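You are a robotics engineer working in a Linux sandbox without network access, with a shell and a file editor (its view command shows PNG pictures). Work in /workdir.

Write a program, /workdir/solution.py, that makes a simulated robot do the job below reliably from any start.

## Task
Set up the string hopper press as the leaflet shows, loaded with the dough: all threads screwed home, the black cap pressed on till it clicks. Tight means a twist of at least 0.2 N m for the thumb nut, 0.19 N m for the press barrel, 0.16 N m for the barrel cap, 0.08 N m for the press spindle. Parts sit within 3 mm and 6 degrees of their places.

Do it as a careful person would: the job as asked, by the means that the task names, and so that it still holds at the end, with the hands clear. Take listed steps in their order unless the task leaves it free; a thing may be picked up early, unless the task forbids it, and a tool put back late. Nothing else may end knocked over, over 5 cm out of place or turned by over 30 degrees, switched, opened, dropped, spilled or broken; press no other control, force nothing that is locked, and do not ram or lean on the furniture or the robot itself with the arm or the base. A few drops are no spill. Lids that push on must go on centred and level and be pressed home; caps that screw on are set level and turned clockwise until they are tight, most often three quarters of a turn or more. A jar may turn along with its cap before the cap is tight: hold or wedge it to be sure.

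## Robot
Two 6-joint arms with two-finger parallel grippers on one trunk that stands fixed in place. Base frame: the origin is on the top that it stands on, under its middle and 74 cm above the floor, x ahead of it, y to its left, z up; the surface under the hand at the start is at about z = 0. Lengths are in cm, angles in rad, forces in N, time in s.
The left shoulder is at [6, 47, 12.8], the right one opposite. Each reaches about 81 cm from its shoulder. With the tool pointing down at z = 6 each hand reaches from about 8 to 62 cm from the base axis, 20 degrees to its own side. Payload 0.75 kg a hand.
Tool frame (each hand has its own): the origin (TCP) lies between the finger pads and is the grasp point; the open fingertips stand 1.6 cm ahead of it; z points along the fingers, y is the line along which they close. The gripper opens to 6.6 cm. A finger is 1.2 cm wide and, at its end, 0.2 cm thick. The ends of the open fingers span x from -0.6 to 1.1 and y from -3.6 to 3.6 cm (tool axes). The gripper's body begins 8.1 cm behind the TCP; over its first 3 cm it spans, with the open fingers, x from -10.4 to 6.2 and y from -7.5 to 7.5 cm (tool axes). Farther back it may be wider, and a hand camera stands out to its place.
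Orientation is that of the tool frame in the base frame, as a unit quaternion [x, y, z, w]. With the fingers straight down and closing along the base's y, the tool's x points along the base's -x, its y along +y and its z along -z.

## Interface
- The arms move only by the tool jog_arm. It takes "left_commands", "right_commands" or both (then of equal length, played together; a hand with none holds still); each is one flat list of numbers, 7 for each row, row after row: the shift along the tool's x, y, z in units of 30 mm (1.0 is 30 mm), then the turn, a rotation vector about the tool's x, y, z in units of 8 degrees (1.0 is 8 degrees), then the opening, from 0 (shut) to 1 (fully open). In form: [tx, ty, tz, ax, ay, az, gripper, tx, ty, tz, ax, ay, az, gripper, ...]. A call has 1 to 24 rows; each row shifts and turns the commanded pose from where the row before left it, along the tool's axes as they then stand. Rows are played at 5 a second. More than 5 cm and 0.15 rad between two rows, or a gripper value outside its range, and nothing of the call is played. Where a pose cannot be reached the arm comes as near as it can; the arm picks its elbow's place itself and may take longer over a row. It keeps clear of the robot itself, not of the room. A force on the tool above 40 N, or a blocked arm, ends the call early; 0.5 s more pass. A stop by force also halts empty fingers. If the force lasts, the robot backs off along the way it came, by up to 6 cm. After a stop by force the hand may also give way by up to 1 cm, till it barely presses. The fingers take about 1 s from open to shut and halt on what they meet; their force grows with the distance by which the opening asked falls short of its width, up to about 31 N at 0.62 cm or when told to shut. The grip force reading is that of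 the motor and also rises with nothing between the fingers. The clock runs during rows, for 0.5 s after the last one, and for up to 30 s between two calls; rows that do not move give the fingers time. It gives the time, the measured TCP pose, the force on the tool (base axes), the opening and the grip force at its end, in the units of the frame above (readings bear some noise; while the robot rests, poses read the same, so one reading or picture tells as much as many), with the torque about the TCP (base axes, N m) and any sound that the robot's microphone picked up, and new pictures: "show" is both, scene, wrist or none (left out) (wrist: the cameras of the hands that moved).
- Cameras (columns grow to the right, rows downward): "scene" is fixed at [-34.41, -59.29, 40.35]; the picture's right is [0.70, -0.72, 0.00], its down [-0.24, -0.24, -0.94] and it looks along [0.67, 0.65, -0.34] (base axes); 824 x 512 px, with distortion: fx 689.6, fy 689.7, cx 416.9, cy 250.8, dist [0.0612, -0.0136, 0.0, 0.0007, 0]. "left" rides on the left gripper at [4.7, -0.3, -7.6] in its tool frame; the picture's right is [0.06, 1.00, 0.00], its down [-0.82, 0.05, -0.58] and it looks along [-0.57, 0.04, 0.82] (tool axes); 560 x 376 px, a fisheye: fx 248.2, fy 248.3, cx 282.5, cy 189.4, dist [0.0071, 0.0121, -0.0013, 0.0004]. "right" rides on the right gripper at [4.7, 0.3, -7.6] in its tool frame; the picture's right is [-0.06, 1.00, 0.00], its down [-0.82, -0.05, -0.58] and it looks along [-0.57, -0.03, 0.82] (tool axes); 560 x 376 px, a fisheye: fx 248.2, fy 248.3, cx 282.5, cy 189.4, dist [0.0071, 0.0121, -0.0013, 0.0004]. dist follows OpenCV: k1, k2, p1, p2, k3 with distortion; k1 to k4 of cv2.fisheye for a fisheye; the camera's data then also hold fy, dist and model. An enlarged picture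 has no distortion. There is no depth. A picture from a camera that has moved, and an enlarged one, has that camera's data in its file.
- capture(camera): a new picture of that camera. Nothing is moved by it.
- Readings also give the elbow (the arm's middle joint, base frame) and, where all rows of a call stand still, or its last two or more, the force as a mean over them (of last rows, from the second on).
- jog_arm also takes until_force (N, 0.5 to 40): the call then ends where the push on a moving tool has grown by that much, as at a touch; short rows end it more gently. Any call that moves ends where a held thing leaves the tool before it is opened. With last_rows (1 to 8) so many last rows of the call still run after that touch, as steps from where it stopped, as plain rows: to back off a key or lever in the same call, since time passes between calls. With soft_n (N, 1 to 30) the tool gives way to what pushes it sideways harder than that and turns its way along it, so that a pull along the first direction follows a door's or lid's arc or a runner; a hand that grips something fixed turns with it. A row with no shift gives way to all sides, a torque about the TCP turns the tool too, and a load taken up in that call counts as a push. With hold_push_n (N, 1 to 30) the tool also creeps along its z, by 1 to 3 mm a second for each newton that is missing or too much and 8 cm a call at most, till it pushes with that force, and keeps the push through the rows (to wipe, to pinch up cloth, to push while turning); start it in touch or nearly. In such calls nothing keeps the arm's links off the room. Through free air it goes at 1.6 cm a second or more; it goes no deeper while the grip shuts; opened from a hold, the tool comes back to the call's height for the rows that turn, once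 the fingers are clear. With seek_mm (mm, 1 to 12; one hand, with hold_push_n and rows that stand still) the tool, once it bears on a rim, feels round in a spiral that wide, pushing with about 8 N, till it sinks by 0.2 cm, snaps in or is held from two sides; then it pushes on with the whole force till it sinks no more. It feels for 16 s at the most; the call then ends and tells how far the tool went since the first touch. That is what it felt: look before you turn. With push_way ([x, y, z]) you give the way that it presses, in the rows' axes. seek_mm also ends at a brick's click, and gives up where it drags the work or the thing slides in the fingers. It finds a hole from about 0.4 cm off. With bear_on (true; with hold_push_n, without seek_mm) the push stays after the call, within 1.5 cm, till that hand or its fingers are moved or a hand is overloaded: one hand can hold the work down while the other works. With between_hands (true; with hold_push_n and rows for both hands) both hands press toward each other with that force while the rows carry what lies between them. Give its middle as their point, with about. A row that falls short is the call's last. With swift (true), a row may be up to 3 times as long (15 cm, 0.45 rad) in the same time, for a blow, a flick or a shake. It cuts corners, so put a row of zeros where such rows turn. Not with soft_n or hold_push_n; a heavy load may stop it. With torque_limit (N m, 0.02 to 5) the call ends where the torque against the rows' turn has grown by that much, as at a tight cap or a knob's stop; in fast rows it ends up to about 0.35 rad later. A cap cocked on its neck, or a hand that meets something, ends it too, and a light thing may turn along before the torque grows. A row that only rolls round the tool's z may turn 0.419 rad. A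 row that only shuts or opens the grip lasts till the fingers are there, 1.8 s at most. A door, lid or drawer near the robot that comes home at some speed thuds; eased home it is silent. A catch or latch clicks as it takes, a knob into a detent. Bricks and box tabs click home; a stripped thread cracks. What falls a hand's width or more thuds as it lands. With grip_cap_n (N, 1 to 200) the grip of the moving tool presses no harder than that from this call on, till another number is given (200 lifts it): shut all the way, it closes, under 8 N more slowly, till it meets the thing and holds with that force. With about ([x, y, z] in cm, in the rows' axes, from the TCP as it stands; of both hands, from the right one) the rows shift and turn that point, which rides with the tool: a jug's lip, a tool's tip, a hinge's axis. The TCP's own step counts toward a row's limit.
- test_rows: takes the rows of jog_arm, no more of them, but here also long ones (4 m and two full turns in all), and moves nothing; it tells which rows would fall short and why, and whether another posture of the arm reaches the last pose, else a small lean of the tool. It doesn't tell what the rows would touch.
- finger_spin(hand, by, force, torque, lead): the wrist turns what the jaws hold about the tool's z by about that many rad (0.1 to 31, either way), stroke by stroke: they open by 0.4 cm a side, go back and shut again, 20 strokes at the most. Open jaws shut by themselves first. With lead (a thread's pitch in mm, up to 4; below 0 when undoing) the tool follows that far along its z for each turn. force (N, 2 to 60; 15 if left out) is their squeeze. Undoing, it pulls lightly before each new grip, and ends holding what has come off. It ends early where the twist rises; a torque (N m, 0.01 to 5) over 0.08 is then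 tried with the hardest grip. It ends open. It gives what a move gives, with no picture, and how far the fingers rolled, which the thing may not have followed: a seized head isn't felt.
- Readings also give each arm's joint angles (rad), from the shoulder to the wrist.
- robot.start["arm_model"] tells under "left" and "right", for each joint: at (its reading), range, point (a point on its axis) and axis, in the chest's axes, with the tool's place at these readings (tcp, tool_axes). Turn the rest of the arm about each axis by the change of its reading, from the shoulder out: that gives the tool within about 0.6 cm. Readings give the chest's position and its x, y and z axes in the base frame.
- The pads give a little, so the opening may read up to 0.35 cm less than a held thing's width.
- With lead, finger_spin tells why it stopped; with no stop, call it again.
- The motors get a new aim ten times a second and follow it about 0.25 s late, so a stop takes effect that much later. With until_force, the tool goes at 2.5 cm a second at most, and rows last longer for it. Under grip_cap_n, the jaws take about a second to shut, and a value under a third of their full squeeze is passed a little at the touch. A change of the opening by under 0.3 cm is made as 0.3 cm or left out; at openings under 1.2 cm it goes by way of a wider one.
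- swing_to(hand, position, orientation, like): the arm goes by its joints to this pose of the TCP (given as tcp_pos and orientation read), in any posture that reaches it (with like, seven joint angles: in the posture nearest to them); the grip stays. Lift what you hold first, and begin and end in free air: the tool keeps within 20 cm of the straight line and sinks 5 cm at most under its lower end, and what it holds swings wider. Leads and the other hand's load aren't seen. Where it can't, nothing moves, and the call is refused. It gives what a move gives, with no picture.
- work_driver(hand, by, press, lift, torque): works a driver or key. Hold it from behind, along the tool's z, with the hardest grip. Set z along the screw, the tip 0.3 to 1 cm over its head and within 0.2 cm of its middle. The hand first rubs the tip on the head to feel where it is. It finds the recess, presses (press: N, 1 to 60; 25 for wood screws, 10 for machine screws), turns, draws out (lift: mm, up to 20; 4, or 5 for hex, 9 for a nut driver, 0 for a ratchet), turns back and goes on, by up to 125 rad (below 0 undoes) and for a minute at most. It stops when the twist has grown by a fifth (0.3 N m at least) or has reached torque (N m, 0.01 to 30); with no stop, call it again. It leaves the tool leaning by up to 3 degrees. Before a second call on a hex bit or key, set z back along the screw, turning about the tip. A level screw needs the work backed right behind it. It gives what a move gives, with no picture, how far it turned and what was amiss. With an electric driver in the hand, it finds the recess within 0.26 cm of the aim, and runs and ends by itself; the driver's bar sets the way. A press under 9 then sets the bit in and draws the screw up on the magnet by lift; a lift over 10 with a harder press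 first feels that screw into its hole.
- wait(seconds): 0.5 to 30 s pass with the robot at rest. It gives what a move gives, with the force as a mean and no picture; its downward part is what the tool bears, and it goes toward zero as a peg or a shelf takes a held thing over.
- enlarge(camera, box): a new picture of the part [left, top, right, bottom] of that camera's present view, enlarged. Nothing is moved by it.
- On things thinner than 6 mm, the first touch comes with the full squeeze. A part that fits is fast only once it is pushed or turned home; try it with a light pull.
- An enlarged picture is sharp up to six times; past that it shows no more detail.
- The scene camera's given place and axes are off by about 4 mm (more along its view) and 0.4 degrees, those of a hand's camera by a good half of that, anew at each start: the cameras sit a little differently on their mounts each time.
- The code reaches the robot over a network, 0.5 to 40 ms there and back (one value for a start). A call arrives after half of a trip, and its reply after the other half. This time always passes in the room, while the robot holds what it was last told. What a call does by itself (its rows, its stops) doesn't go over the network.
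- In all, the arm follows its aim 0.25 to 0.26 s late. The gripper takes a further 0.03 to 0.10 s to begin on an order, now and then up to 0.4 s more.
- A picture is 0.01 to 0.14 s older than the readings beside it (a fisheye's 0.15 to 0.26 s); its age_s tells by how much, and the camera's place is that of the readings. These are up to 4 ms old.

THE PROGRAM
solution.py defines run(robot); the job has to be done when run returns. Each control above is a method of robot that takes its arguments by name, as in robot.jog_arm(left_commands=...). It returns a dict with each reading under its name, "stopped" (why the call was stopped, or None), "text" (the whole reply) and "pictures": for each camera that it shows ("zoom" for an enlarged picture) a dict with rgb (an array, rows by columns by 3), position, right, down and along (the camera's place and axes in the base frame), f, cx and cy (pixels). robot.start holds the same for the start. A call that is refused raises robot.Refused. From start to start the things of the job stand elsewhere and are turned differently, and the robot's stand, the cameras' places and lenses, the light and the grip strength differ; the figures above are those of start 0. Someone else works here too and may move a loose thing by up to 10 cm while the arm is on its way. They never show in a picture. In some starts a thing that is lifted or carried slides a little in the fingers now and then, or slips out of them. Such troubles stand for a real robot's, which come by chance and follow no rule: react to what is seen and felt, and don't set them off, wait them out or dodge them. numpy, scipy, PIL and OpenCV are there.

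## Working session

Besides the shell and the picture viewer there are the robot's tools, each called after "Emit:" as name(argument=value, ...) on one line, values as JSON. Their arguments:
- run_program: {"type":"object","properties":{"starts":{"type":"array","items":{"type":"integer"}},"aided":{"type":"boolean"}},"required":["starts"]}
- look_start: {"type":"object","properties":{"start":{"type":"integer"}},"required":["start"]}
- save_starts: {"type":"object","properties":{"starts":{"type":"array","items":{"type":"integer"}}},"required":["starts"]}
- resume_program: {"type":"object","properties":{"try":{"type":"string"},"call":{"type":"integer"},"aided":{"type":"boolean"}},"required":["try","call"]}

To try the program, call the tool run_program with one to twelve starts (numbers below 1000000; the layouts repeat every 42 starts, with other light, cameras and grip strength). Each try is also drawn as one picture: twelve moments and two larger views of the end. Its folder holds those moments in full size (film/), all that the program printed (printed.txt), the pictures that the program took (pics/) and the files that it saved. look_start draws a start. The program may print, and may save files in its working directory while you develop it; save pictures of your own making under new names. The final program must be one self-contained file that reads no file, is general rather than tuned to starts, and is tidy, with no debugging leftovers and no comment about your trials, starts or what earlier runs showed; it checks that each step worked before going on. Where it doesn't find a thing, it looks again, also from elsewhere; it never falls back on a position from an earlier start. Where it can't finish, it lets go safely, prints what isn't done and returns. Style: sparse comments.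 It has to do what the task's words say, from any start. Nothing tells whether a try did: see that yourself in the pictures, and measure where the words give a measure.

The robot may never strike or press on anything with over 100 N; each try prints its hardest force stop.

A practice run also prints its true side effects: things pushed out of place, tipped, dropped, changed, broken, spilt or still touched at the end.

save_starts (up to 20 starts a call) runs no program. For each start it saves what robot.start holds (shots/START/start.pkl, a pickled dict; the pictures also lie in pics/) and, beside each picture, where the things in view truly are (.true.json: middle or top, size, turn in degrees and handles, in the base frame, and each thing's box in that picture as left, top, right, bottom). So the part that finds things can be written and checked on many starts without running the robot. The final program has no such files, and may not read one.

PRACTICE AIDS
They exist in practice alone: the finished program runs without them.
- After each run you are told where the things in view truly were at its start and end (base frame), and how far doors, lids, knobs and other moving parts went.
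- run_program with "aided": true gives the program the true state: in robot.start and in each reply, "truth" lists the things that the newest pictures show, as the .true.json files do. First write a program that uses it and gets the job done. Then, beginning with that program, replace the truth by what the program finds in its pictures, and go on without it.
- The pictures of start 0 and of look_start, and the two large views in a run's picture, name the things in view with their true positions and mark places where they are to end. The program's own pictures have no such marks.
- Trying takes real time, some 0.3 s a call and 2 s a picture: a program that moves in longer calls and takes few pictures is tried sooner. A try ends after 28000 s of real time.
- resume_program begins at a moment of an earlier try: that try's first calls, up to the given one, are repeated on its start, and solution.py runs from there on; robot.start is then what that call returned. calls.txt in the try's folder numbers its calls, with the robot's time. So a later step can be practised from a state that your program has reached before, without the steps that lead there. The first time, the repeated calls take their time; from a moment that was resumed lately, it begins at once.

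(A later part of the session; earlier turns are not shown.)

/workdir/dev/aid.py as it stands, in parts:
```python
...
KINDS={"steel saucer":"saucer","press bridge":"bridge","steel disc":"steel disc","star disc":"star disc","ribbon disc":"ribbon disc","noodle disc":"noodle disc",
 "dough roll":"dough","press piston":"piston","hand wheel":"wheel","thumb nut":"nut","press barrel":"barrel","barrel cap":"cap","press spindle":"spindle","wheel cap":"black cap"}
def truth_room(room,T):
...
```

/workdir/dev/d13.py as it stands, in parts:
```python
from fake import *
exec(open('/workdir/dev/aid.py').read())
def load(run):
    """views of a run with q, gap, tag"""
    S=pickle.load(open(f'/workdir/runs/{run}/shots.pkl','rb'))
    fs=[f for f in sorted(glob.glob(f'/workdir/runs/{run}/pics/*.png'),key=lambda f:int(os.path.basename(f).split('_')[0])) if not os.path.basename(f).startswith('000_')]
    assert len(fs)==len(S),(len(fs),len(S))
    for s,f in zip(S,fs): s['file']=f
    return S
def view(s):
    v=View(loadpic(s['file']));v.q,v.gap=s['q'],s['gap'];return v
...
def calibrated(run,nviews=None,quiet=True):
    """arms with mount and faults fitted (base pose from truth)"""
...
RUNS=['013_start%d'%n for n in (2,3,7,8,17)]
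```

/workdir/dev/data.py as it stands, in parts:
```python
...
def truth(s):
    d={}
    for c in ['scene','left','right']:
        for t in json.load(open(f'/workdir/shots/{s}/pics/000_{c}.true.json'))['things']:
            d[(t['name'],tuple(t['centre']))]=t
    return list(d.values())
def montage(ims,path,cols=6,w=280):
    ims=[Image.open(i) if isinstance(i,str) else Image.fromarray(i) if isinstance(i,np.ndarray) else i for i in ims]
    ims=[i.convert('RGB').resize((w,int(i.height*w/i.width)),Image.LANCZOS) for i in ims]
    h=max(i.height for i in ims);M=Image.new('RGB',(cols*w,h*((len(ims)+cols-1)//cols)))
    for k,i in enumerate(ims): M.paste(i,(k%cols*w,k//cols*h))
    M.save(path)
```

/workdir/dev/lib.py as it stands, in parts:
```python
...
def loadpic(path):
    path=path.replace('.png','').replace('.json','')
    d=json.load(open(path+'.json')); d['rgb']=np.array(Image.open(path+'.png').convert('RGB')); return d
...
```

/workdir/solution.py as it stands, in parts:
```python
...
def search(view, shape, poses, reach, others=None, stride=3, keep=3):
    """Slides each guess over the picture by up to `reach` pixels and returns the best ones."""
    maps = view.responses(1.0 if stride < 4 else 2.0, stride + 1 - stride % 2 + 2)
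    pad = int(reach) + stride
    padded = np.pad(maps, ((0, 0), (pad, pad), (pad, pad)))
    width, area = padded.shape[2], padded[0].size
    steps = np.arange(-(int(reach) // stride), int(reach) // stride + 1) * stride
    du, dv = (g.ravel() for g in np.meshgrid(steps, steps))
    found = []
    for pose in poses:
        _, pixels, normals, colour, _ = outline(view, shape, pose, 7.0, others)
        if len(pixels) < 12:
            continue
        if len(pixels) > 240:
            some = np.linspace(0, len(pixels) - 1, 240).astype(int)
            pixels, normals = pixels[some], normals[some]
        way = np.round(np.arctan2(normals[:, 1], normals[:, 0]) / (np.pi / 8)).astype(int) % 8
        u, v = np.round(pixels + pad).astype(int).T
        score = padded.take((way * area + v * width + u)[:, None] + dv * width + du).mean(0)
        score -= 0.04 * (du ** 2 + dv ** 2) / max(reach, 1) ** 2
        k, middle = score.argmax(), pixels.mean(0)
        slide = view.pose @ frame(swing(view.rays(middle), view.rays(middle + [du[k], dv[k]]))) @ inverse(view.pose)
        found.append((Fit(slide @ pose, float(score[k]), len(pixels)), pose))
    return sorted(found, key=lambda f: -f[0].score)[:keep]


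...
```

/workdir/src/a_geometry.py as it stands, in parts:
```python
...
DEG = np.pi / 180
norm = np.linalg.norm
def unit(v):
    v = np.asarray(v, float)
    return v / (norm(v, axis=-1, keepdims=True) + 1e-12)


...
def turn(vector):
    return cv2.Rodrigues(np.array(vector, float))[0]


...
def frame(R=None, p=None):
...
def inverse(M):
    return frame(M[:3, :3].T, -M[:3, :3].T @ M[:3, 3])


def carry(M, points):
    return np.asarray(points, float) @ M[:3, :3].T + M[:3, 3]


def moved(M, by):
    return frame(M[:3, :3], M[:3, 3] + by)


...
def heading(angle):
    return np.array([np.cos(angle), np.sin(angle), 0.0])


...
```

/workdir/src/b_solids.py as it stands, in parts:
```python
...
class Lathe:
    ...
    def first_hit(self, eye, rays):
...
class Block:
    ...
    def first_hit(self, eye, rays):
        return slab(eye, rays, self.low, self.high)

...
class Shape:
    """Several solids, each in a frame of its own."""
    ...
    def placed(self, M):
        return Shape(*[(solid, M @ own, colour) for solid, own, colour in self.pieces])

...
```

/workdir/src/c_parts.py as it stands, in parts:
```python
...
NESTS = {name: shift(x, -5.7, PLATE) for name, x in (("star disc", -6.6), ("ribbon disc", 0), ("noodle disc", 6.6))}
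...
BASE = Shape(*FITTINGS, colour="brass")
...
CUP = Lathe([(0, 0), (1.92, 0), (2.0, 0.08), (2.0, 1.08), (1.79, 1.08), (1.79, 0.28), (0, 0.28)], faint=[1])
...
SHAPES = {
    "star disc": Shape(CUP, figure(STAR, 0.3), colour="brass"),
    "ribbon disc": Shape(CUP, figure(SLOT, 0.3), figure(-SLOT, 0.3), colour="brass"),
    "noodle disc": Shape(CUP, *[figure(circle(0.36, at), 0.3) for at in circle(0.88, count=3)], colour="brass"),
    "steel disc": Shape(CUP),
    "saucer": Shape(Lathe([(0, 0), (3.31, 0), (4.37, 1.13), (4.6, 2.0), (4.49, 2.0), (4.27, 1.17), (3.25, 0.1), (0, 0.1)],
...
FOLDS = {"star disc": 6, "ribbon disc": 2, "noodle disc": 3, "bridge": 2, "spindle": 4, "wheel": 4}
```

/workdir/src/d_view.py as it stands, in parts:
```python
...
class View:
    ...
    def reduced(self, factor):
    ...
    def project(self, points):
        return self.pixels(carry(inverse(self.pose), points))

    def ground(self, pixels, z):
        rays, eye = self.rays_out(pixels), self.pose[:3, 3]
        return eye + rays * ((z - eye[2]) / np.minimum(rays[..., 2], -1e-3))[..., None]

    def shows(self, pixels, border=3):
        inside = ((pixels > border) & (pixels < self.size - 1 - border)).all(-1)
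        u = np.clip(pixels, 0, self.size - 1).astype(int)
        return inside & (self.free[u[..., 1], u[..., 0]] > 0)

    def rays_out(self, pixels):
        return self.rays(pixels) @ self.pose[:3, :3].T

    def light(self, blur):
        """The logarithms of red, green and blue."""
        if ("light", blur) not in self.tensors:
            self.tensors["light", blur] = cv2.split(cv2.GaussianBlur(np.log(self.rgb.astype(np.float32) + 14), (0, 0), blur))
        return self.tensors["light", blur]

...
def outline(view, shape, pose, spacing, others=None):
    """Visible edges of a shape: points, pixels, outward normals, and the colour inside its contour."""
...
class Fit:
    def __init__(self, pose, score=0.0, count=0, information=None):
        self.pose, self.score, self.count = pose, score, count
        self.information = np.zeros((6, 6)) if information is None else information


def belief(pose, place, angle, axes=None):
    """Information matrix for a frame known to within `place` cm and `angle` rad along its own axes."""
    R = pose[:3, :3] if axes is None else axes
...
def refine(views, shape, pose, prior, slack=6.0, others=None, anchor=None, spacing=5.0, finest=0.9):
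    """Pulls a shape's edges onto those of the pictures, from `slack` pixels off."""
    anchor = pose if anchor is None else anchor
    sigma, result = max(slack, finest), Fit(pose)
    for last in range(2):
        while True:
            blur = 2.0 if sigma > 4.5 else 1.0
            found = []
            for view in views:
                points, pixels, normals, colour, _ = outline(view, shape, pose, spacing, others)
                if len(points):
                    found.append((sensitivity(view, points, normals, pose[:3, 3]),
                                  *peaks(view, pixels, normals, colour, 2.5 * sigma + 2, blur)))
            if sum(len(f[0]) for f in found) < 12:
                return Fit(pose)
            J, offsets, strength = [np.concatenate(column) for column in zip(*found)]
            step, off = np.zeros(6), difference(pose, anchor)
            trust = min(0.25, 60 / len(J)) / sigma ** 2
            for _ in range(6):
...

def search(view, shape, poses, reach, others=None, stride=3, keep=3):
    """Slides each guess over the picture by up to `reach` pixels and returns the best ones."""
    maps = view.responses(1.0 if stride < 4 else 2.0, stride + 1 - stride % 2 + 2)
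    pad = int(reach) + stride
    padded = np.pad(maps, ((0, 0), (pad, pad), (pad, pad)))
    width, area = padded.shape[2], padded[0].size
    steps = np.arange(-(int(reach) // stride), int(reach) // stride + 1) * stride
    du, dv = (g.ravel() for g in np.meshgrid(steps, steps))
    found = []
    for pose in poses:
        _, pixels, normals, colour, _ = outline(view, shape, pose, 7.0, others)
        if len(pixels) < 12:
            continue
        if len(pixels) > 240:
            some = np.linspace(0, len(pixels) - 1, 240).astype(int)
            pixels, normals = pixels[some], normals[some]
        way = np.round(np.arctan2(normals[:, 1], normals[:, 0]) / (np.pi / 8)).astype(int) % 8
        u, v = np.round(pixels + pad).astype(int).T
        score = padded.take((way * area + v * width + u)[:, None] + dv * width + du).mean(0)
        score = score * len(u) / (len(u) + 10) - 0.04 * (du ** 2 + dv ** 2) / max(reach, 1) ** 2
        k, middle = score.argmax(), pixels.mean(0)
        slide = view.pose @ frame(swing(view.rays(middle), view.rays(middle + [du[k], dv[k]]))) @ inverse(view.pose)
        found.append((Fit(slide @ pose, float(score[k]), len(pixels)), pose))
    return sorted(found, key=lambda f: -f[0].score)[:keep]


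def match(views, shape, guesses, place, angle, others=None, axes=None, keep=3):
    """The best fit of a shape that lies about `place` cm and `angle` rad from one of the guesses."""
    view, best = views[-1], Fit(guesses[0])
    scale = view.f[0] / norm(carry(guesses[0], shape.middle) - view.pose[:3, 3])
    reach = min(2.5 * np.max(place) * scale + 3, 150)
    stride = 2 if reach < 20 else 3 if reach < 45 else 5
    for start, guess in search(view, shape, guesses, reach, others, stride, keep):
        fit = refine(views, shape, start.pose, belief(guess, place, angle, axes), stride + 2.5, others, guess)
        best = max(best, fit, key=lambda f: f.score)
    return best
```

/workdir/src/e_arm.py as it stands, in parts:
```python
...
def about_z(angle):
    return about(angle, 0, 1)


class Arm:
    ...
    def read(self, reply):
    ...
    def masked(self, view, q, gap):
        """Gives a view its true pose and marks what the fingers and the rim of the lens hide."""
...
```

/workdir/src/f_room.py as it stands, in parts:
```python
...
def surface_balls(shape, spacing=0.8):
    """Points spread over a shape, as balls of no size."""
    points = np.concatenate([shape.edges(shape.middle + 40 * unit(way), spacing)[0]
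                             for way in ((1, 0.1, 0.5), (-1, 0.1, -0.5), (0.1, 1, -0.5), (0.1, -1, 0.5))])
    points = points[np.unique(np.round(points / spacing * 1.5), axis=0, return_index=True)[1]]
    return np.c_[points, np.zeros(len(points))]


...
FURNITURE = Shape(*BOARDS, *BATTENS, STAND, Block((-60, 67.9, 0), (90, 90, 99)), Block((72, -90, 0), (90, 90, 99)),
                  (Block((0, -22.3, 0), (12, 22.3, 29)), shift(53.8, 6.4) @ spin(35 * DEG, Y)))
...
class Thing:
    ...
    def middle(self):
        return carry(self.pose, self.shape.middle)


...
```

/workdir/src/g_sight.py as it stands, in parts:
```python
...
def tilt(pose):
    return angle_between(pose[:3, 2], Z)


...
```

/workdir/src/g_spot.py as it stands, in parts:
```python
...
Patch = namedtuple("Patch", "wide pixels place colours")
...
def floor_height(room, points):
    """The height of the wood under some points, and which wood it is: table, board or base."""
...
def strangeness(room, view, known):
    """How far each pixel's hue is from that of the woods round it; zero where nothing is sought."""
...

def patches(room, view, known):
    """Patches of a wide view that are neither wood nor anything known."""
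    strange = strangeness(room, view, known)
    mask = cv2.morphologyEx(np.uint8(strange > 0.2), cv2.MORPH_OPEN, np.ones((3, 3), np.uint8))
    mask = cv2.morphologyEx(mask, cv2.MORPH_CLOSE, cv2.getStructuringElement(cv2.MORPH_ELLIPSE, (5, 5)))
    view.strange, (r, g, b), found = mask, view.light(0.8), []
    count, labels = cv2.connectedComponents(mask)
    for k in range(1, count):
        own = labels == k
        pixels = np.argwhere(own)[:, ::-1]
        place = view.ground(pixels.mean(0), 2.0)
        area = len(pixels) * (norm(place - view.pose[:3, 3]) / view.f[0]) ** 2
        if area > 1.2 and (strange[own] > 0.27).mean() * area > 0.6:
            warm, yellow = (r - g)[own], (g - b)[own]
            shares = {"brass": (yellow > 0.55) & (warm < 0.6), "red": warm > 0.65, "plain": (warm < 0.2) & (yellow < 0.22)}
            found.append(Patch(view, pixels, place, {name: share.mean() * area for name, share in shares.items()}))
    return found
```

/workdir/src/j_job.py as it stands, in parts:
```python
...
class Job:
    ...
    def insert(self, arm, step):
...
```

View /tmp/m.png

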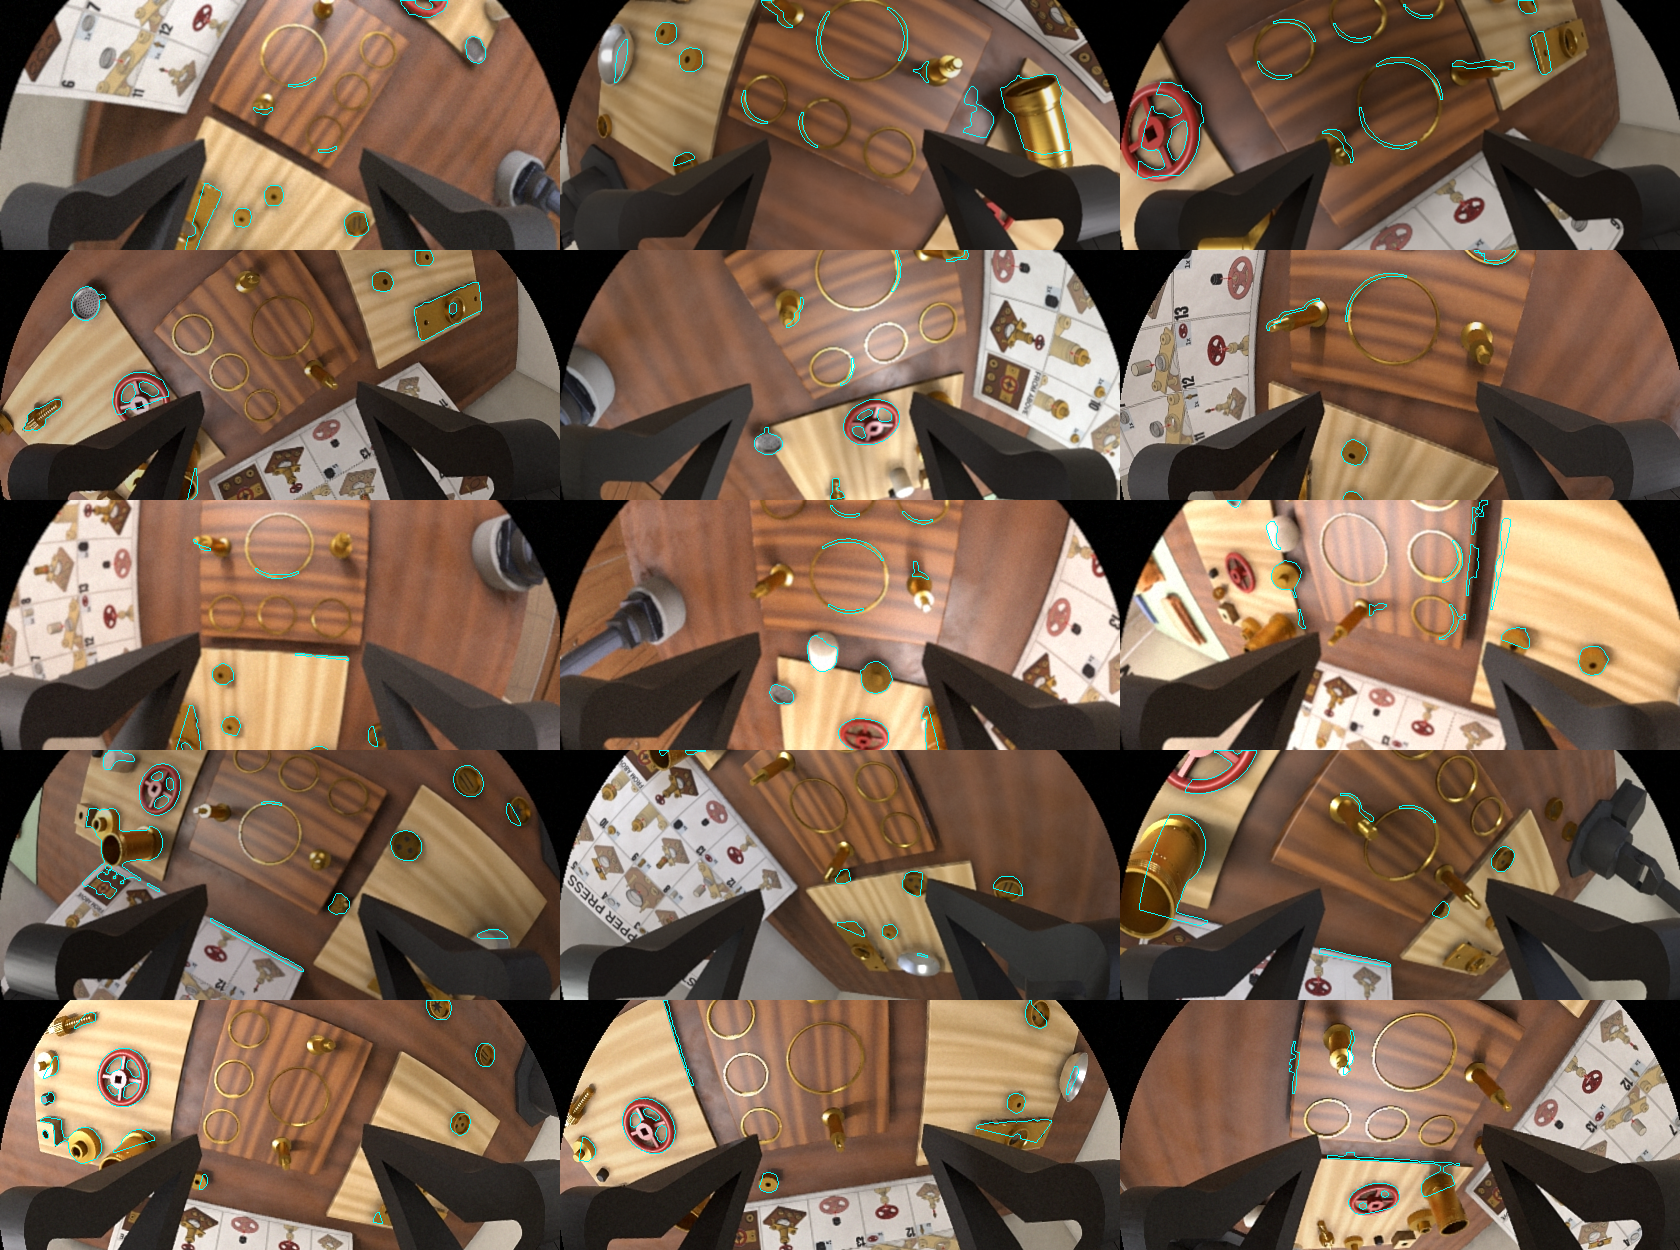

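```bash
cd /workdir && python - <<'E'
p='src/d_view.py';s=open(p).read()
s=s.replace('''        self.information = np.zeros((6, 6)) if information is None else information
''','''        self.information = np.zeros((6, 6)) if information is None else information

    def merit(self):
        return (self.score - 0.1) * np.sqrt(self.count)
''')
s=s.replace('''        score = score * len(u) / (len(u) + 10) - 0.04 * (du ** 2 + dv ** 2) / max(reach, 1) ** 2''','''        score -= 0.04 * (du ** 2 + dv ** 2) / max(reach, 1) ** 2''')
s=s.replace('''        if len(pixels) < 12:
            continue
        if len(pixels) > 240:
            some = np.linspace(0, len(pixels) - 1, 240).astype(int)''','''        count = len(pixels)
        if count < 12:
            continue
        if count > 240:
            some = np.linspace(0, count - 1, 240).astype(int)''')
s=s.replace('''float(score[k]), len(pixels)), pose))
    return sorted(found, key=lambda f: -f[0].score)[:keep]''','''float(score[k]), count), pose))
    return sorted(found, key=lambda f: -f[0].score * f[0].count ** 0.3)[:keep]''')
s=s.replace('''        best = max(best, fit, key=lambda f: f.score)''','''        best = max(best, fit, key=Fit.merit)''')
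s=s.replace('''def search(view, shape, poses, reach, others=None, stride=3, keep=3):''','''def search(view, shape, poses, reach, others=None, stride=3, keep=3, spacing=7.0):''')
s=s.replace('''outline(view, shape, pose, 7.0, others)
        count''','''outline(view, shape, pose, spacing, others)
        count''')
open(p,'w').write(s)
p='src/g_spot.py';s=open(p).read()
s=s[:s.index('def patches(')]+'''def patches(room, view, known):
    """Patches of a wide view that are neither wood nor anything known."""
    strange, (r, g, b), found = strangeness(room, view, known), view.light(0.8), []
    brush = cv2.getStructuringElement(cv2.MORPH_ELLIPSE, (int(0.3 * view.f[0] / view.pose[2, 3]) * 2 + 1,) * 2)
    mask = cv2.morphologyEx(np.uint8(strange > 0.2), cv2.MORPH_OPEN, np.ones((2, 2), np.uint8))
    view.strange = cv2.morphologyEx(cv2.morphologyEx(mask, cv2.MORPH_CLOSE, brush), cv2.MORPH_OPEN, brush)
    count, labels = cv2.connectedComponents(cv2.morphologyEx(view.strange, cv2.MORPH_CLOSE, brush))
    for k in range(1, count):
        own = labels == k
        pixels = np.argwhere(own)[:, ::-1]
        place = view.ground(pixels.mean(0), 2.0)
        area = len(pixels) * (norm(place - view.pose[:3, 3]) / view.f[0]) ** 2
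        if area > 1.2 and (strange[own] > 0.27).mean() * area > 0.6:
            warm, yellow = (r - g)[own], (g - b)[own]
            shares = {"brass": (yellow > 0.5) & (warm < 0.6), "red": warm > 0.6, "plain": (warm < 0.25) & (yellow < 0.25)}
            found.append(Patch(view, pixels, place, {name: share.mean() * area for name, share in shares.items()}))
    return found


def attitudes(tilts, step=15, turns=(0,)):
    return np.array([turn(heading(a) * t * DEG) @ about_z(b * DEG) for t in tilts for b in turns
                     for a in np.linspace(0, 2 * np.pi, max(1, int(360 / step * np.sin(t * DEG))), endpoint=False)])


SHAPES["brass disc"] = Shape(CUP, colour="brass")
CUP_RESTS = attitudes((0, 12, 24, 36, 158, 169, 180))
# each kind's hue, the least area of it in square cm, and the ways in which it may come to rest
LOOKS = {
    "brass disc": ("brass", 0.5, CUP_RESTS), "steel disc": ("plain", 2, CUP_RESTS),
    "saucer": ("plain", 8, attitudes((0, 8, 16, 172, 180), 10)),
    "bridge": ("brass", 8, attitudes((0, 180), turns=range(0, 180, 6))),
    "nut": ("brass", 0.3, attitudes(range(0, 181, 18), 18)), "dough": ("plain", 2, attitudes(range(0, 91, 15))),
    "barrel": ("brass", 8, attitudes((0, 12, 70, 82, 94, 106, 180), 12)),
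    "piston": ("brass", 0.3, attitudes((0, 14, 28, 42, 90, 115, 130, 145))),
    "cap": ("brass", 0.8, attitudes((0, 12, 24, 90, 122, 135, 148, 180))),
    "spindle": ("brass", 0.8, attitudes((62, 72, 81, 94, 104), 9)),
    "wheel": ("red", 4, attitudes((0, 14, 166, 180), turns=(0, 22, 45, 67))),
    "black cap": ("plain", 0.5, attitudes(range(0, 181, 20), 20)),
}
OUTLINES = {kind: surface_balls(shape, 0.5)[:, :3] for kind, shape in SHAPES.items()}


def overlap(patch, shape, pose):
    """What share of a shape's image is not wood, and what share of the patch that image covers."""
    wide = patch.wide
    eye = carry(inverse(pose), wide.pose[:3, 3])
    corners = wide.project(carry(pose, shape.corners))
    grid = np.stack(np.meshgrid(*np.linspace(corners.min(0), corners.max(0), 28).T), -1).reshape(-1, 2)
    grid = grid[wide.shows(grid)].round().astype(int)
    some = patch.pixels[::len(patch.pixels) // 300 + 1]
    hit = np.isfinite(shape.first_hit(eye, wide.rays_out(np.r_[grid, some]) @ pose[:3, :3]))
    inside = grid[hit[:len(grid)]]
    return wide.strange[inside[:, 1], inside[:, 0]].sum() / (len(inside) + 1), hit[len(grid):].mean()


def at_scale(view, point, scale):
    """The view made smaller, to no less than `scale` pixels a cm at a point."""
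    return view.reduced(max(1, int(view.f[0] / norm(point - view.pose[:3, 3]) / scale)))


def proposals(room, patch, view, kind, rests):
    """The poses in which a kind of part would look most like a patch."""
    shape, floor = SHAPES[kind], floor_height(room, patch.place)[0][0]
    heights = floor + 0.1 - ((OUTLINES[kind] - shape.middle) @ rests[:, 2].T).min(0)
    guesses = [frame(R, patch.wide.ground(patch.pixels.mean(0), z) - R @ shape.middle) for R, z in zip(rests, heights)]
    spread = norm(patch.wide.ground(patch.pixels, 2.0) - patch.place, axis=1).max()
    small, found = at_scale(view, patch.place, max(34 / shape.radius, 6)), []
    reach = max(1.2, spread - 0.5 * shape.radius) * small.f[0] / norm(patch.place - view.pose[:3, 3])
    for start, guess in search(small, shape, guesses, reach, None, 2, 6, 4.0):
        pose = moved(start.pose, (guess - start.pose)[2, 3] * unit(patch.place - view.pose[:3, 3])
                     / unit(patch.place - view.pose[:3, 3])[2] * 0)
        found.append(refine([at_scale(view, patch.place, 20)], shape, pose, belief(pose, (1, 1, 0.4), 0.15, np.eye(3)), 4.0, spacing=4.0))
    return sorted(found, key=Fit.merit)[::-1]
'''
open(p,'w').write(s)
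E
cat > dev/cls13.py <<'E'
import sys;sys.path.insert(0,'/workdir/dev')
from d13 import *
out=[]
for run in [RUNS[int(i)] for i in sys.argv[1]]:
    A,room,S=calibrated(run);T=pickle.load(open(f'/workdir/runs/{run}/truth.pkl','rb'));room.things={};truth_room(room,T)
    known=Shape(*room.trunk.pieces,*Shape(*FURNITURE.pieces[5:]).placed(room.anchor).pieces,*BASE.placed(room.base).pieces)
    for i,s in enumerate(S):
        if s['zoom'] and s['tag'] in room.things:
            t=room.things[s['tag']];a=A[s['hand']];z=a.masked(view(s),s['q'],s['gap']);w=a.masked(view(S[i-1]),s['q'],s['gap'])
            P=[p for p in patches(room,w,known) if norm(p.pixels-w.project(t.middle()),axis=1).min()<12]
            if not P: print(run,t.name,'no patch',w.pose[2,3].round());continue
            p=max(P,key=lambda p:len(p.pixels));t0=time.time();res=[]
            for kind,(hue,least,rests) in LOOKS.items():
                if p.colours[hue]<least: continue
                F=proposals(room,p,z,kind,rests)[:3]
                for f in F: res.append((kind,f.score,f.count,*overlap(p,SHAPES[kind],f.pose),tilt(f.pose)/DEG,norm(carry(f.pose,SHAPES[kind].middle)-t.middle())))
            out.append((run,i,'brass disc' if t.kind in NESTS else t.kind,t.truth['tilt'],res,p.colours,time.time()-t0))
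pickle.dump(out,open('/tmp/cls%s.pkl'%sys.argv[1],'wb'))
E
(python dev/cls13.py 012 > /tmp/o1 2>&1 & python dev/cls13.py 34 >/tmp/o2 2>&1; wait); cat /tmp/o1 /tmp/o2 | tail -30
cat > /tmp/t5.py <<'E'
import pickle,numpy as np
out=pickle.load(open('/tmp/cls012.pkl','rb'))+pickle.load(open('/tmp/cls34.pkl','rb'))
print(len(out),np.mean([o[-1] for o in out]))
val=lambda r:r[1]+.5*r[3]+.5*r[4]
bad=0;M=[]
for run,i,k,tl,res,col,_ in out:
    if not res: print(run,i,k,'nothing',{a:round(b,1) for a,b in col.items()});continue
    res.sort(key=val,reverse=True);b=res[0];good=[r for r in res if r[0]==k and r[6]<1.2 and (abs(r[5]-tl)<12 or k=='dough')]
    if not good or good[0] is not b: bad+=1;print(run[4:],i,k,tl,'best',b[0],np.round(b[1:],2).tolist(),'| true',np.round(good[0][1:],2).tolist() if good else {a:round(b,1) for a,b in col.items()})
print(bad)
E
python /tmp/t5.py
```

```text
58 0.9562468610960861
start2 45 brass disc 0 best brass disc [0.61, 198.0, 1.0, 0.95, 28.3, 0.52] | true {'brass': np.float64(11.5), 'red': np.float64(0.0), 'plain': np.float64(0.8)}
start2 57 brass disc 0 best piston [0.64, 186.0, 1.0, 0.92, 0.68, 0.65] | true {'brass': np.float64(9.4), 'red': np.float64(0.0), 'plain': np.float64(0.6)}
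start2 59 brass disc 0 best brass disc [0.65, 167.0, 1.0, 0.95, 13.24, 0.11] | true {'brass': np.float64(9.8), 'red': np.float64(0.0), 'plain': np.float64(0.7)}
start2 87 steel disc 0 best dough [0.96, 134.0, 1.0, 0.94, 0.7, 0.99] | true {'brass': np.float64(0.0), 'red': np.float64(0.0), 'plain': np.float64(14.1)}
start3 87 steel disc 0 best dough [0.96, 114.0, 1.0, 0.96, 0.29, 1.12] | true [0.81, 212.0, 1.0, 0.96, 1.63, 0.4]
start7 47 brass disc 0 best piston [0.63, 176.0, 0.99, 0.94, 0.25, 0.74] | true {'brass': np.float64(9.5), 'red': np.float64(0.0), 'plain': np.float64(1.1)}
start7 49 brass disc 0 best brass disc [0.76, 253.0, 0.98, 0.98, 17.38, 0.34] | true {'brass': np.float64(11.0), 'red': np.float64(0.0), 'plain': np.float64(0.7)}
start7 51 brass disc 0 best piston [0.61, 186.0, 0.98, 0.96, 2.26, 0.64] | true {'brass': np.float64(11.4), 'red': np.float64(0.0), 'plain': np.float64(0.3)}
start7 55 brass disc 0 best brass disc [0.63, 183.0, 1.0, 0.94, 31.82, 0.07] | true {'brass': np.float64(9.5), 'red': np.float64(0.0), 'plain': np.float64(0.7)}
start7 85 steel disc 0 best dough [0.94, 127.0, 0.99, 0.98, 16.2, 1.01] | true [0.88, 235.0, 0.99, 0.98, 0.5, 0.29]
start8 45 brass disc 0 best piston [0.65, 198.0, 0.95, 0.93, 0.81, 0.72] | true {'brass': np.float64(9.1), 'red': np.float64(0.0), 'plain': np.float64(0.8)}
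start8 49 brass disc 0 best brass disc [0.64, 209.0, 0.99, 0.95, 12.06, 0.25] | true {'brass': np.float64(10.1), 'red': np.float64(0.0), 'plain': np.float64(0.4)}
start8 55 brass disc 0 best piston [0.83, 88.0, 0.99, 0.4, 106.04, 1.46] | true {'brass': np.float64(13.5), 'red': np.float64(0.0), 'plain': np.float64(4.4)}
start8 85 steel disc 20 best dough [0.67, 109.0, 0.91, 0.96, 10.4, 0.84] | true [0.51, 210.0, 0.92, 0.97, 21.62, 0.16]
start8 89 steel disc 20 best dough [0.51, 112.0, 0.69, 0.93, 32.03, 0.8] | true [0.3, 198.0, 0.78, 0.91, 28.96, 0.59]
start17 45 brass disc 0 best brass disc [0.62, 193.0, 0.99, 0.95, 32.93, 0.68] | true {'brass': np.float64(9.8), 'red': np.float64(0.0), 'plain': np.float64(0.9)}
start17 51 brass disc 0 best piston [0.67, 167.0, 1.0, 0.9, 0.56, 0.91] | true {'brass': np.float64(10.0), 'red': np.float64(0.0), 'plain': np.float64(0.0)}
start17 53 brass disc 0 best piston [0.62, 176.0, 1.0, 0.95, 1.2, 0.89] | true {'brass': np.float64(10.3), 'red': np.float64(0.0), 'plain': np.float64(0.4)}
start17 81 steel disc 0 best dough [0.97, 121.0, 0.99, 0.93, 14.2, 1.08] | true [0.71, 227.0, 1.0, 0.93, 10.91, 0.47]
19
```

```bash
cd /workdir && cat > /tmp/t6.py <<'E'
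import sys;sys.path.insert(0,'/workdir/dev')
from d13 import *
import collections
ims=[]
for run in RUNS:
    S=load(run);print(collections.Counter(s['tag'] for s in S if s['zoom']))
    ims+=[loadpic(s['file'])['rgb'][110:450,110:450] for s in S if s['zoom'] and 'disc' in s['tag'] and 'steel' not in s['tag']]
montage(ims,'/tmp/m.png',9,170)
E
python /tmp/t6.py | cut -c1-400; cat /tmp/o1 | tail -5
```

```text
Counter({'finger': 8, 'steel saucer': 3, 'press bridge': 3, 'star disc': 3, 'ribbon disc': 3, 'noodle disc': 3, 'thumb nut': 3, 'thumb nut 2': 3, 'steel disc': 3, 'dough roll': 3, 'press piston': 3, 'hand wheel': 3, 'press barrel': 3, 'barrel cap': 3, 'press spindle': 3, 'wheel cap': 3})
Counter({'finger': 8, 'steel saucer': 3, 'press bridge': 3, 'star disc': 3, 'ribbon disc': 3, 'noodle disc': 3, 'thumb nut': 3, 'thumb nut 2': 3, 'steel disc': 3, 'dough roll': 3, 'press piston': 3, 'hand wheel': 3, 'press barrel': 3, 'barrel cap': 3, 'press spindle': 3, 'wheel cap': 3})
Counter({'finger': 8, 'steel saucer': 3, 'press bridge': 3, 'star disc': 3, 'noodle disc': 3, 'thumb nut': 3, 'thumb nut 2': 3, 'steel disc': 3, 'dough roll': 3, 'press piston': 3, 'hand wheel': 3, 'press barrel': 3, 'barrel cap': 3, 'press spindle': 3, 'wheel cap': 3, 'ribbon disc': 2})
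Counter({'finger': 8, 'steel saucer': 3, 'press bridge': 3, 'ribbon disc': 3, 'noodle disc': 3, 'thumb nut': 3, 'thumb nut 2': 3, 'steel disc': 3, 'dough roll': 3, 'press piston': 3, 'hand wheel': 3, 'press barrel': 3, 'barrel cap': 3, 'press spindle': 3, 'wheel cap': 3, 'star disc': 2})
Counter({'finger': 8, 'steel saucer': 3, 'press bridge': 3, 'star disc': 3, 'ribbon disc': 3, 'noodle disc': 3, 'thumb nut': 3, 'steel disc': 3, 'dough roll': 3, 'press piston': 3, 'hand wheel': 3, 'thumb nut 2': 3, 'press barrel': 3, 'barrel cap': 3, 'press spindle': 3, 'wheel cap': 3})
```

View /tmp/m.png

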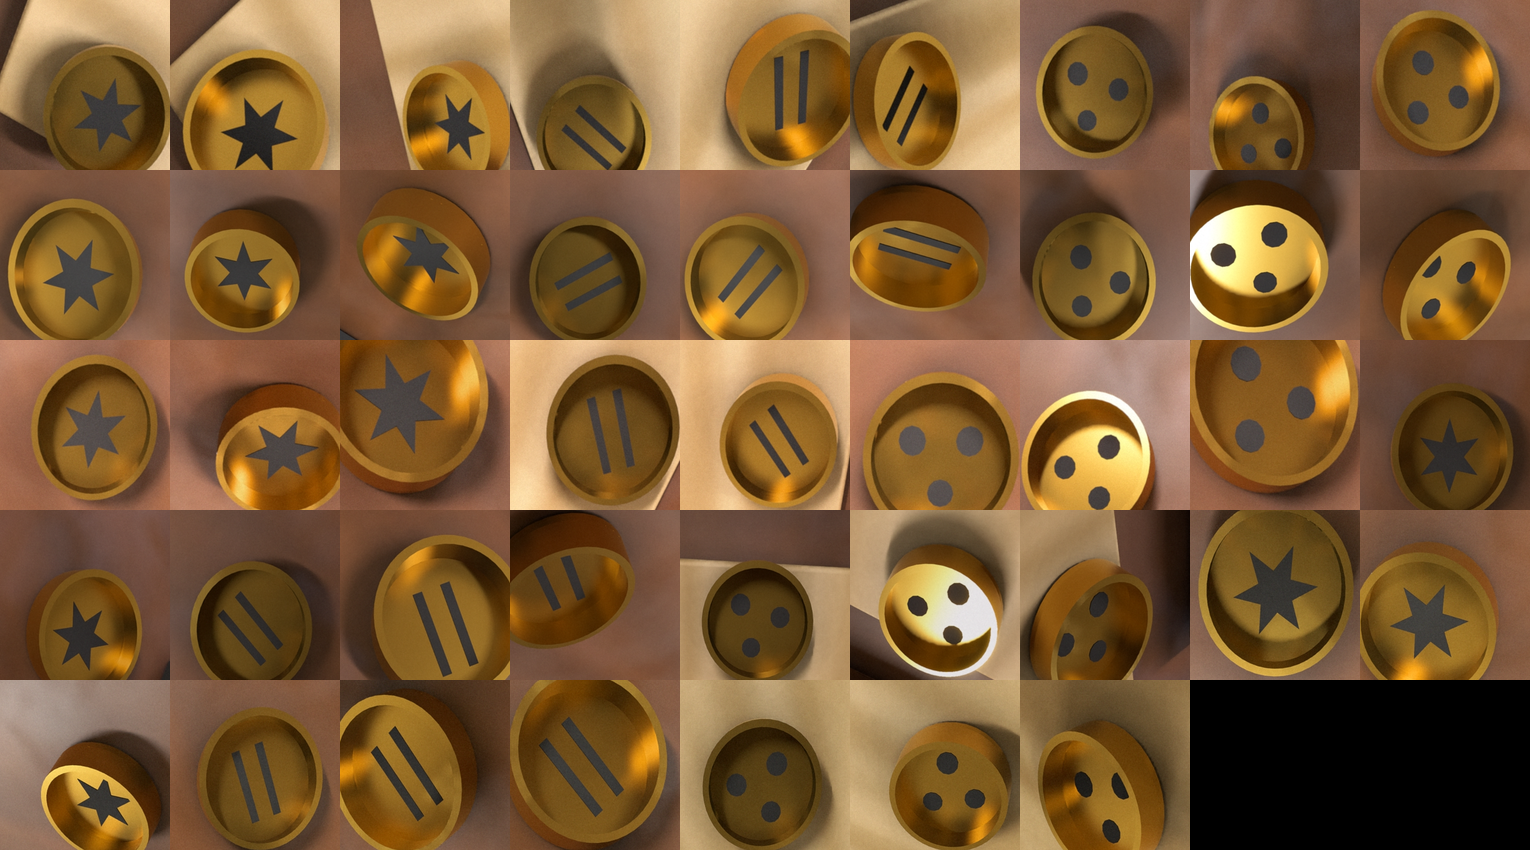

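```bash
cd /workdir && python - <<'E'
p='src/g_spot.py';s=open(p).read()
s=s.replace('''SHAPES["brass disc"] = Shape(CUP, colour="brass")
CUP_RESTS = attitudes((0, 12, 24, 36, 158, 169, 180))
''','')
s=s.replace('''    "brass disc": ("brass", 0.5, CUP_RESTS), "steel disc": ("plain", 2, CUP_RESTS),
''','''    **{name: ("brass", 0.5, attitudes((0, 14, 28), 18, range(0, 360 // FOLDS[name], 15))) for name in NESTS},
    "steel disc": ("plain", 2, attitudes((0, 12, 24, 36, 158, 169, 180))),
''')
s=s.replace('''        pose = moved(start.pose, (guess - start.pose)[2, 3] * unit(patch.place - view.pose[:3, 3])
                     / unit(patch.place - view.pose[:3, 3])[2] * 0)
        found.append(refine([at_scale(view, patch.place, 20)], shape, pose, belief(pose, (1, 1, 0.4), 0.15, np.eye(3)), 4.0, spacing=4.0))
''','''        prior = belief(guess, (3, 3, 0.4), 0.15, np.eye(3))
        found.append(refine([at_scale(view, patch.place, 20)], shape, start.pose, prior, 4.0, None, guess, 4.0))
''')
open(p,'w').write(s)
p='dev/cls13.py';s=open(p).read()
s=s.replace("""        if s['zoom'] and s['tag'] in room.things:
            t=room.things[s['tag']];""","""        n={'thumb nut':'first nut','thumb nut 2':'second nut'}.get(s['tag'],KINDS.get(s['tag']))
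        if s['zoom'] and n in room.things:
            t=room.things[n];""").replace("'brass disc' if t.kind in NESTS else t.kind","t.kind")
open(p,'w').write(s)
E
(python dev/cls13.py 012 > /tmp/o1 2>&1 & python dev/cls13.py 34 >/tmp/o2 2>&1; wait); cat /tmp/o1 /tmp/o2 | tail -30
sed -i 's/^val=.*/val=lambda r:(r[1]-.1)*(r[2]\/200)**.3+.5*r[3]+.5*r[4]/; s/{a:round(b,1) for/{a:round(float(b),1) for/g' /tmp/t5.py; python /tmp/t5.py
```

```text
013_start2 saucer no patch 10.0
013_start2 barrel no patch 12.0
013_start3 saucer no patch 21.0
013_start3 saucer no patch 18.0
013_start3 bridge no patch 23.0
013_start3 dough no patch 13.0
013_start3 barrel no patch 24.0
013_start7 saucer no patch 21.0
013_start7 wheel no patch 20.0
013_start7 wheel no patch 17.0
013_start7 wheel no patch 16.0
013_start7 spindle no patch 10.0
013_start8 bridge no patch 25.0
013_start8 dough no patch 10.0
013_start8 spindle no patch 8.0
013_start17 dough no patch 8.0
013_start17 cap no patch 10.0
206 2.2880780395952245
start2 41 bridge 0 best bridge [0.34, 682.0, 0.89, 1.0, 4.18, 1.44] | true {'brass': 54.2, 'red': 0.0, 'plain': 0.0}
start2 51 ribbon disc 0 best piston [0.58, 143.0, 0.99, 0.97, 1.15, 0.77] | true {'brass': 10.7, 'red': 0.0, 'plain': 0.3}
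start2 59 noodle disc 0 best star disc [0.69, 212.0, 1.0, 0.94, 0.75, 0.11] | true {'brass': 9.8, 'red': 0.0, 'plain': 0.7}
start2 87 steel disc 0 best steel disc [0.73, 244.0, 1.0, 0.95, 13.83, 0.56] | true {'brass': 0.0, 'red': 0.0, 'plain': 14.1}
start2 105 wheel 0 best wheel [0.71, 588.0, 0.98, 0.85, 179.87, 0.75] | true {'brass': 0.0, 'red': 28.6, 'plain': 0.4}
start2 127 spindle 80 best spindle [0.79, 172.0, 0.98, 0.88, 81.08, 1.22] | true {'brass': 10.8, 'red': 0.0, 'plain': 0.0}
start3 41 bridge 0 best bridge [0.54, 426.0, 0.97, 0.95, 178.55, 0.91] | true [0.39, 739.0, 1.0, 0.92, 6.44, 0.75]
start3 51 ribbon disc 0 best ribbon disc [0.66, 313.0, 0.99, 0.96, 27.1, 0.43] | true {'brass': 10.4, 'red': 0.0, 'plain': 0.6}
start3 87 steel disc 0 best dough [0.97, 113.0, 1.0, 0.96, 0.42, 1.11] | true [0.81, 211.0, 1.0, 0.96, 1.66, 0.4]
start3 115 barrel 0 best bridge [0.35, 273.0, 0.44, 0.94, 172.57, 4.4] | true {'brass': 33.6, 'red': 0.0, 'plain': 0.0}
start7 39 bridge 0 best bridge [0.72, 340.0, 0.9, 0.93, 165.8, 2.4] | true [0.57, 681.0, 0.91, 0.93, 0.49, 0.35]
start7 41 bridge 0 best bridge [0.43, 450.0, 0.69, 0.99, 166.55, 1.15] | true {'brass': 41.2, 'red': 0.0, 'plain': 0.0}
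start7 55 noodle disc 0 best noodle disc [0.66, 215.0, 1.0, 0.94, 12.45, 0.13] | true {'brass': 9.5, 'red': 0.0, 'plain': 0.7}
start7 113 barrel 0 best cap [0.11, 541.0, 0.97, 0.83, 117.97, 2.43] | true {'brass': 37.4, 'red': 0.7, 'plain': 0.0}
start8 41 bridge 0 best bridge [0.65, 385.0, 0.94, 0.97, 178.11, 0.73] | true [0.48, 683.0, 0.93, 0.97, 2.67, 0.4]
start8 55 noodle disc 0 best piston [0.59, 88.0, 1.0, 0.42, 112.81, 1.34] | true {'brass': 13.5, 'red': 0.0, 'plain': 4.4}
start8 85 steel disc 20 best dough [0.67, 109.0, 0.91, 0.96, 10.39, 0.85] | true [0.51, 209.0, 0.93, 0.97, 21.81, 0.15]
start8 89 steel disc 20 best dough [0.48, 120.0, 0.64, 0.92, 32.51, 1.44] | true [0.29, 206.0, 0.76, 0.94, 22.98, 0.24]
start8 107 wheel 0 best barrel [0.17, 427.0, 0.85, 0.88, 77.43, 5.61] | true [0.17, 723.0, 0.92, 0.49, 3.3, 1.08]
start8 109 barrel 0 best barrel [0.46, 489.0, 0.86, 0.72, 14.68, 1.0] | true [0.35, 654.0, 0.98, 0.81, 0.5, 0.41]
start8 113 barrel 0 best bridge [0.24, 795.0, 0.74, 0.86, 9.73, 5.94] | true [0.24, 752.0, 0.63, 0.93, 3.97, 0.92]
start17 41 bridge 0 best bridge [0.52, 440.0, 0.9, 0.94, 179.63, 1.15] | true [0.4, 758.0, 0.95, 0.94, 3.56, 0.37]
start17 45 star disc 0 best star disc [0.65, 242.0, 0.98, 0.93, 12.9, 0.62] | true {'brass': 9.8, 'red': 0.0, 'plain': 0.9}
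start17 51 ribbon disc 0 best piston [0.67, 167.0, 1.0, 0.9, 0.58, 0.91] | true {'brass': 10.0, 'red': 0.0, 'plain': 0.0}
start17 53 ribbon disc 0 best ribbon disc [0.61, 266.0, 1.0, 0.94, 12.55, 0.53] | true {'brass': 10.3, 'red': 0.0, 'plain': 0.4}
start17 81 steel disc 0 best dough [0.97, 120.0, 0.99, 0.93, 14.26, 1.09] | true [0.71, 227.0, 1.0, 0.93, 10.92, 0.47]
start17 111 barrel 0 best barrel [0.42, 649.0, 0.9, 0.73, 13.76, 1.52] | true {'brass': 30.6, 'red': 0.0, 'plain': 0.6}
start17 113 barrel 0 best barrel [0.74, 716.0, 0.98, 0.9, 0.4, 1.23] | true {'brass': 69.2, 'red': 0.0, 'plain': 0.1}
start17 115 barrel 0 best piston [0.24, 231.0, 0.99, 0.68, 43.2, 2.2] | true {'brass': 26.0, 'red': 0.0, 'plain': 0.0}
29
```

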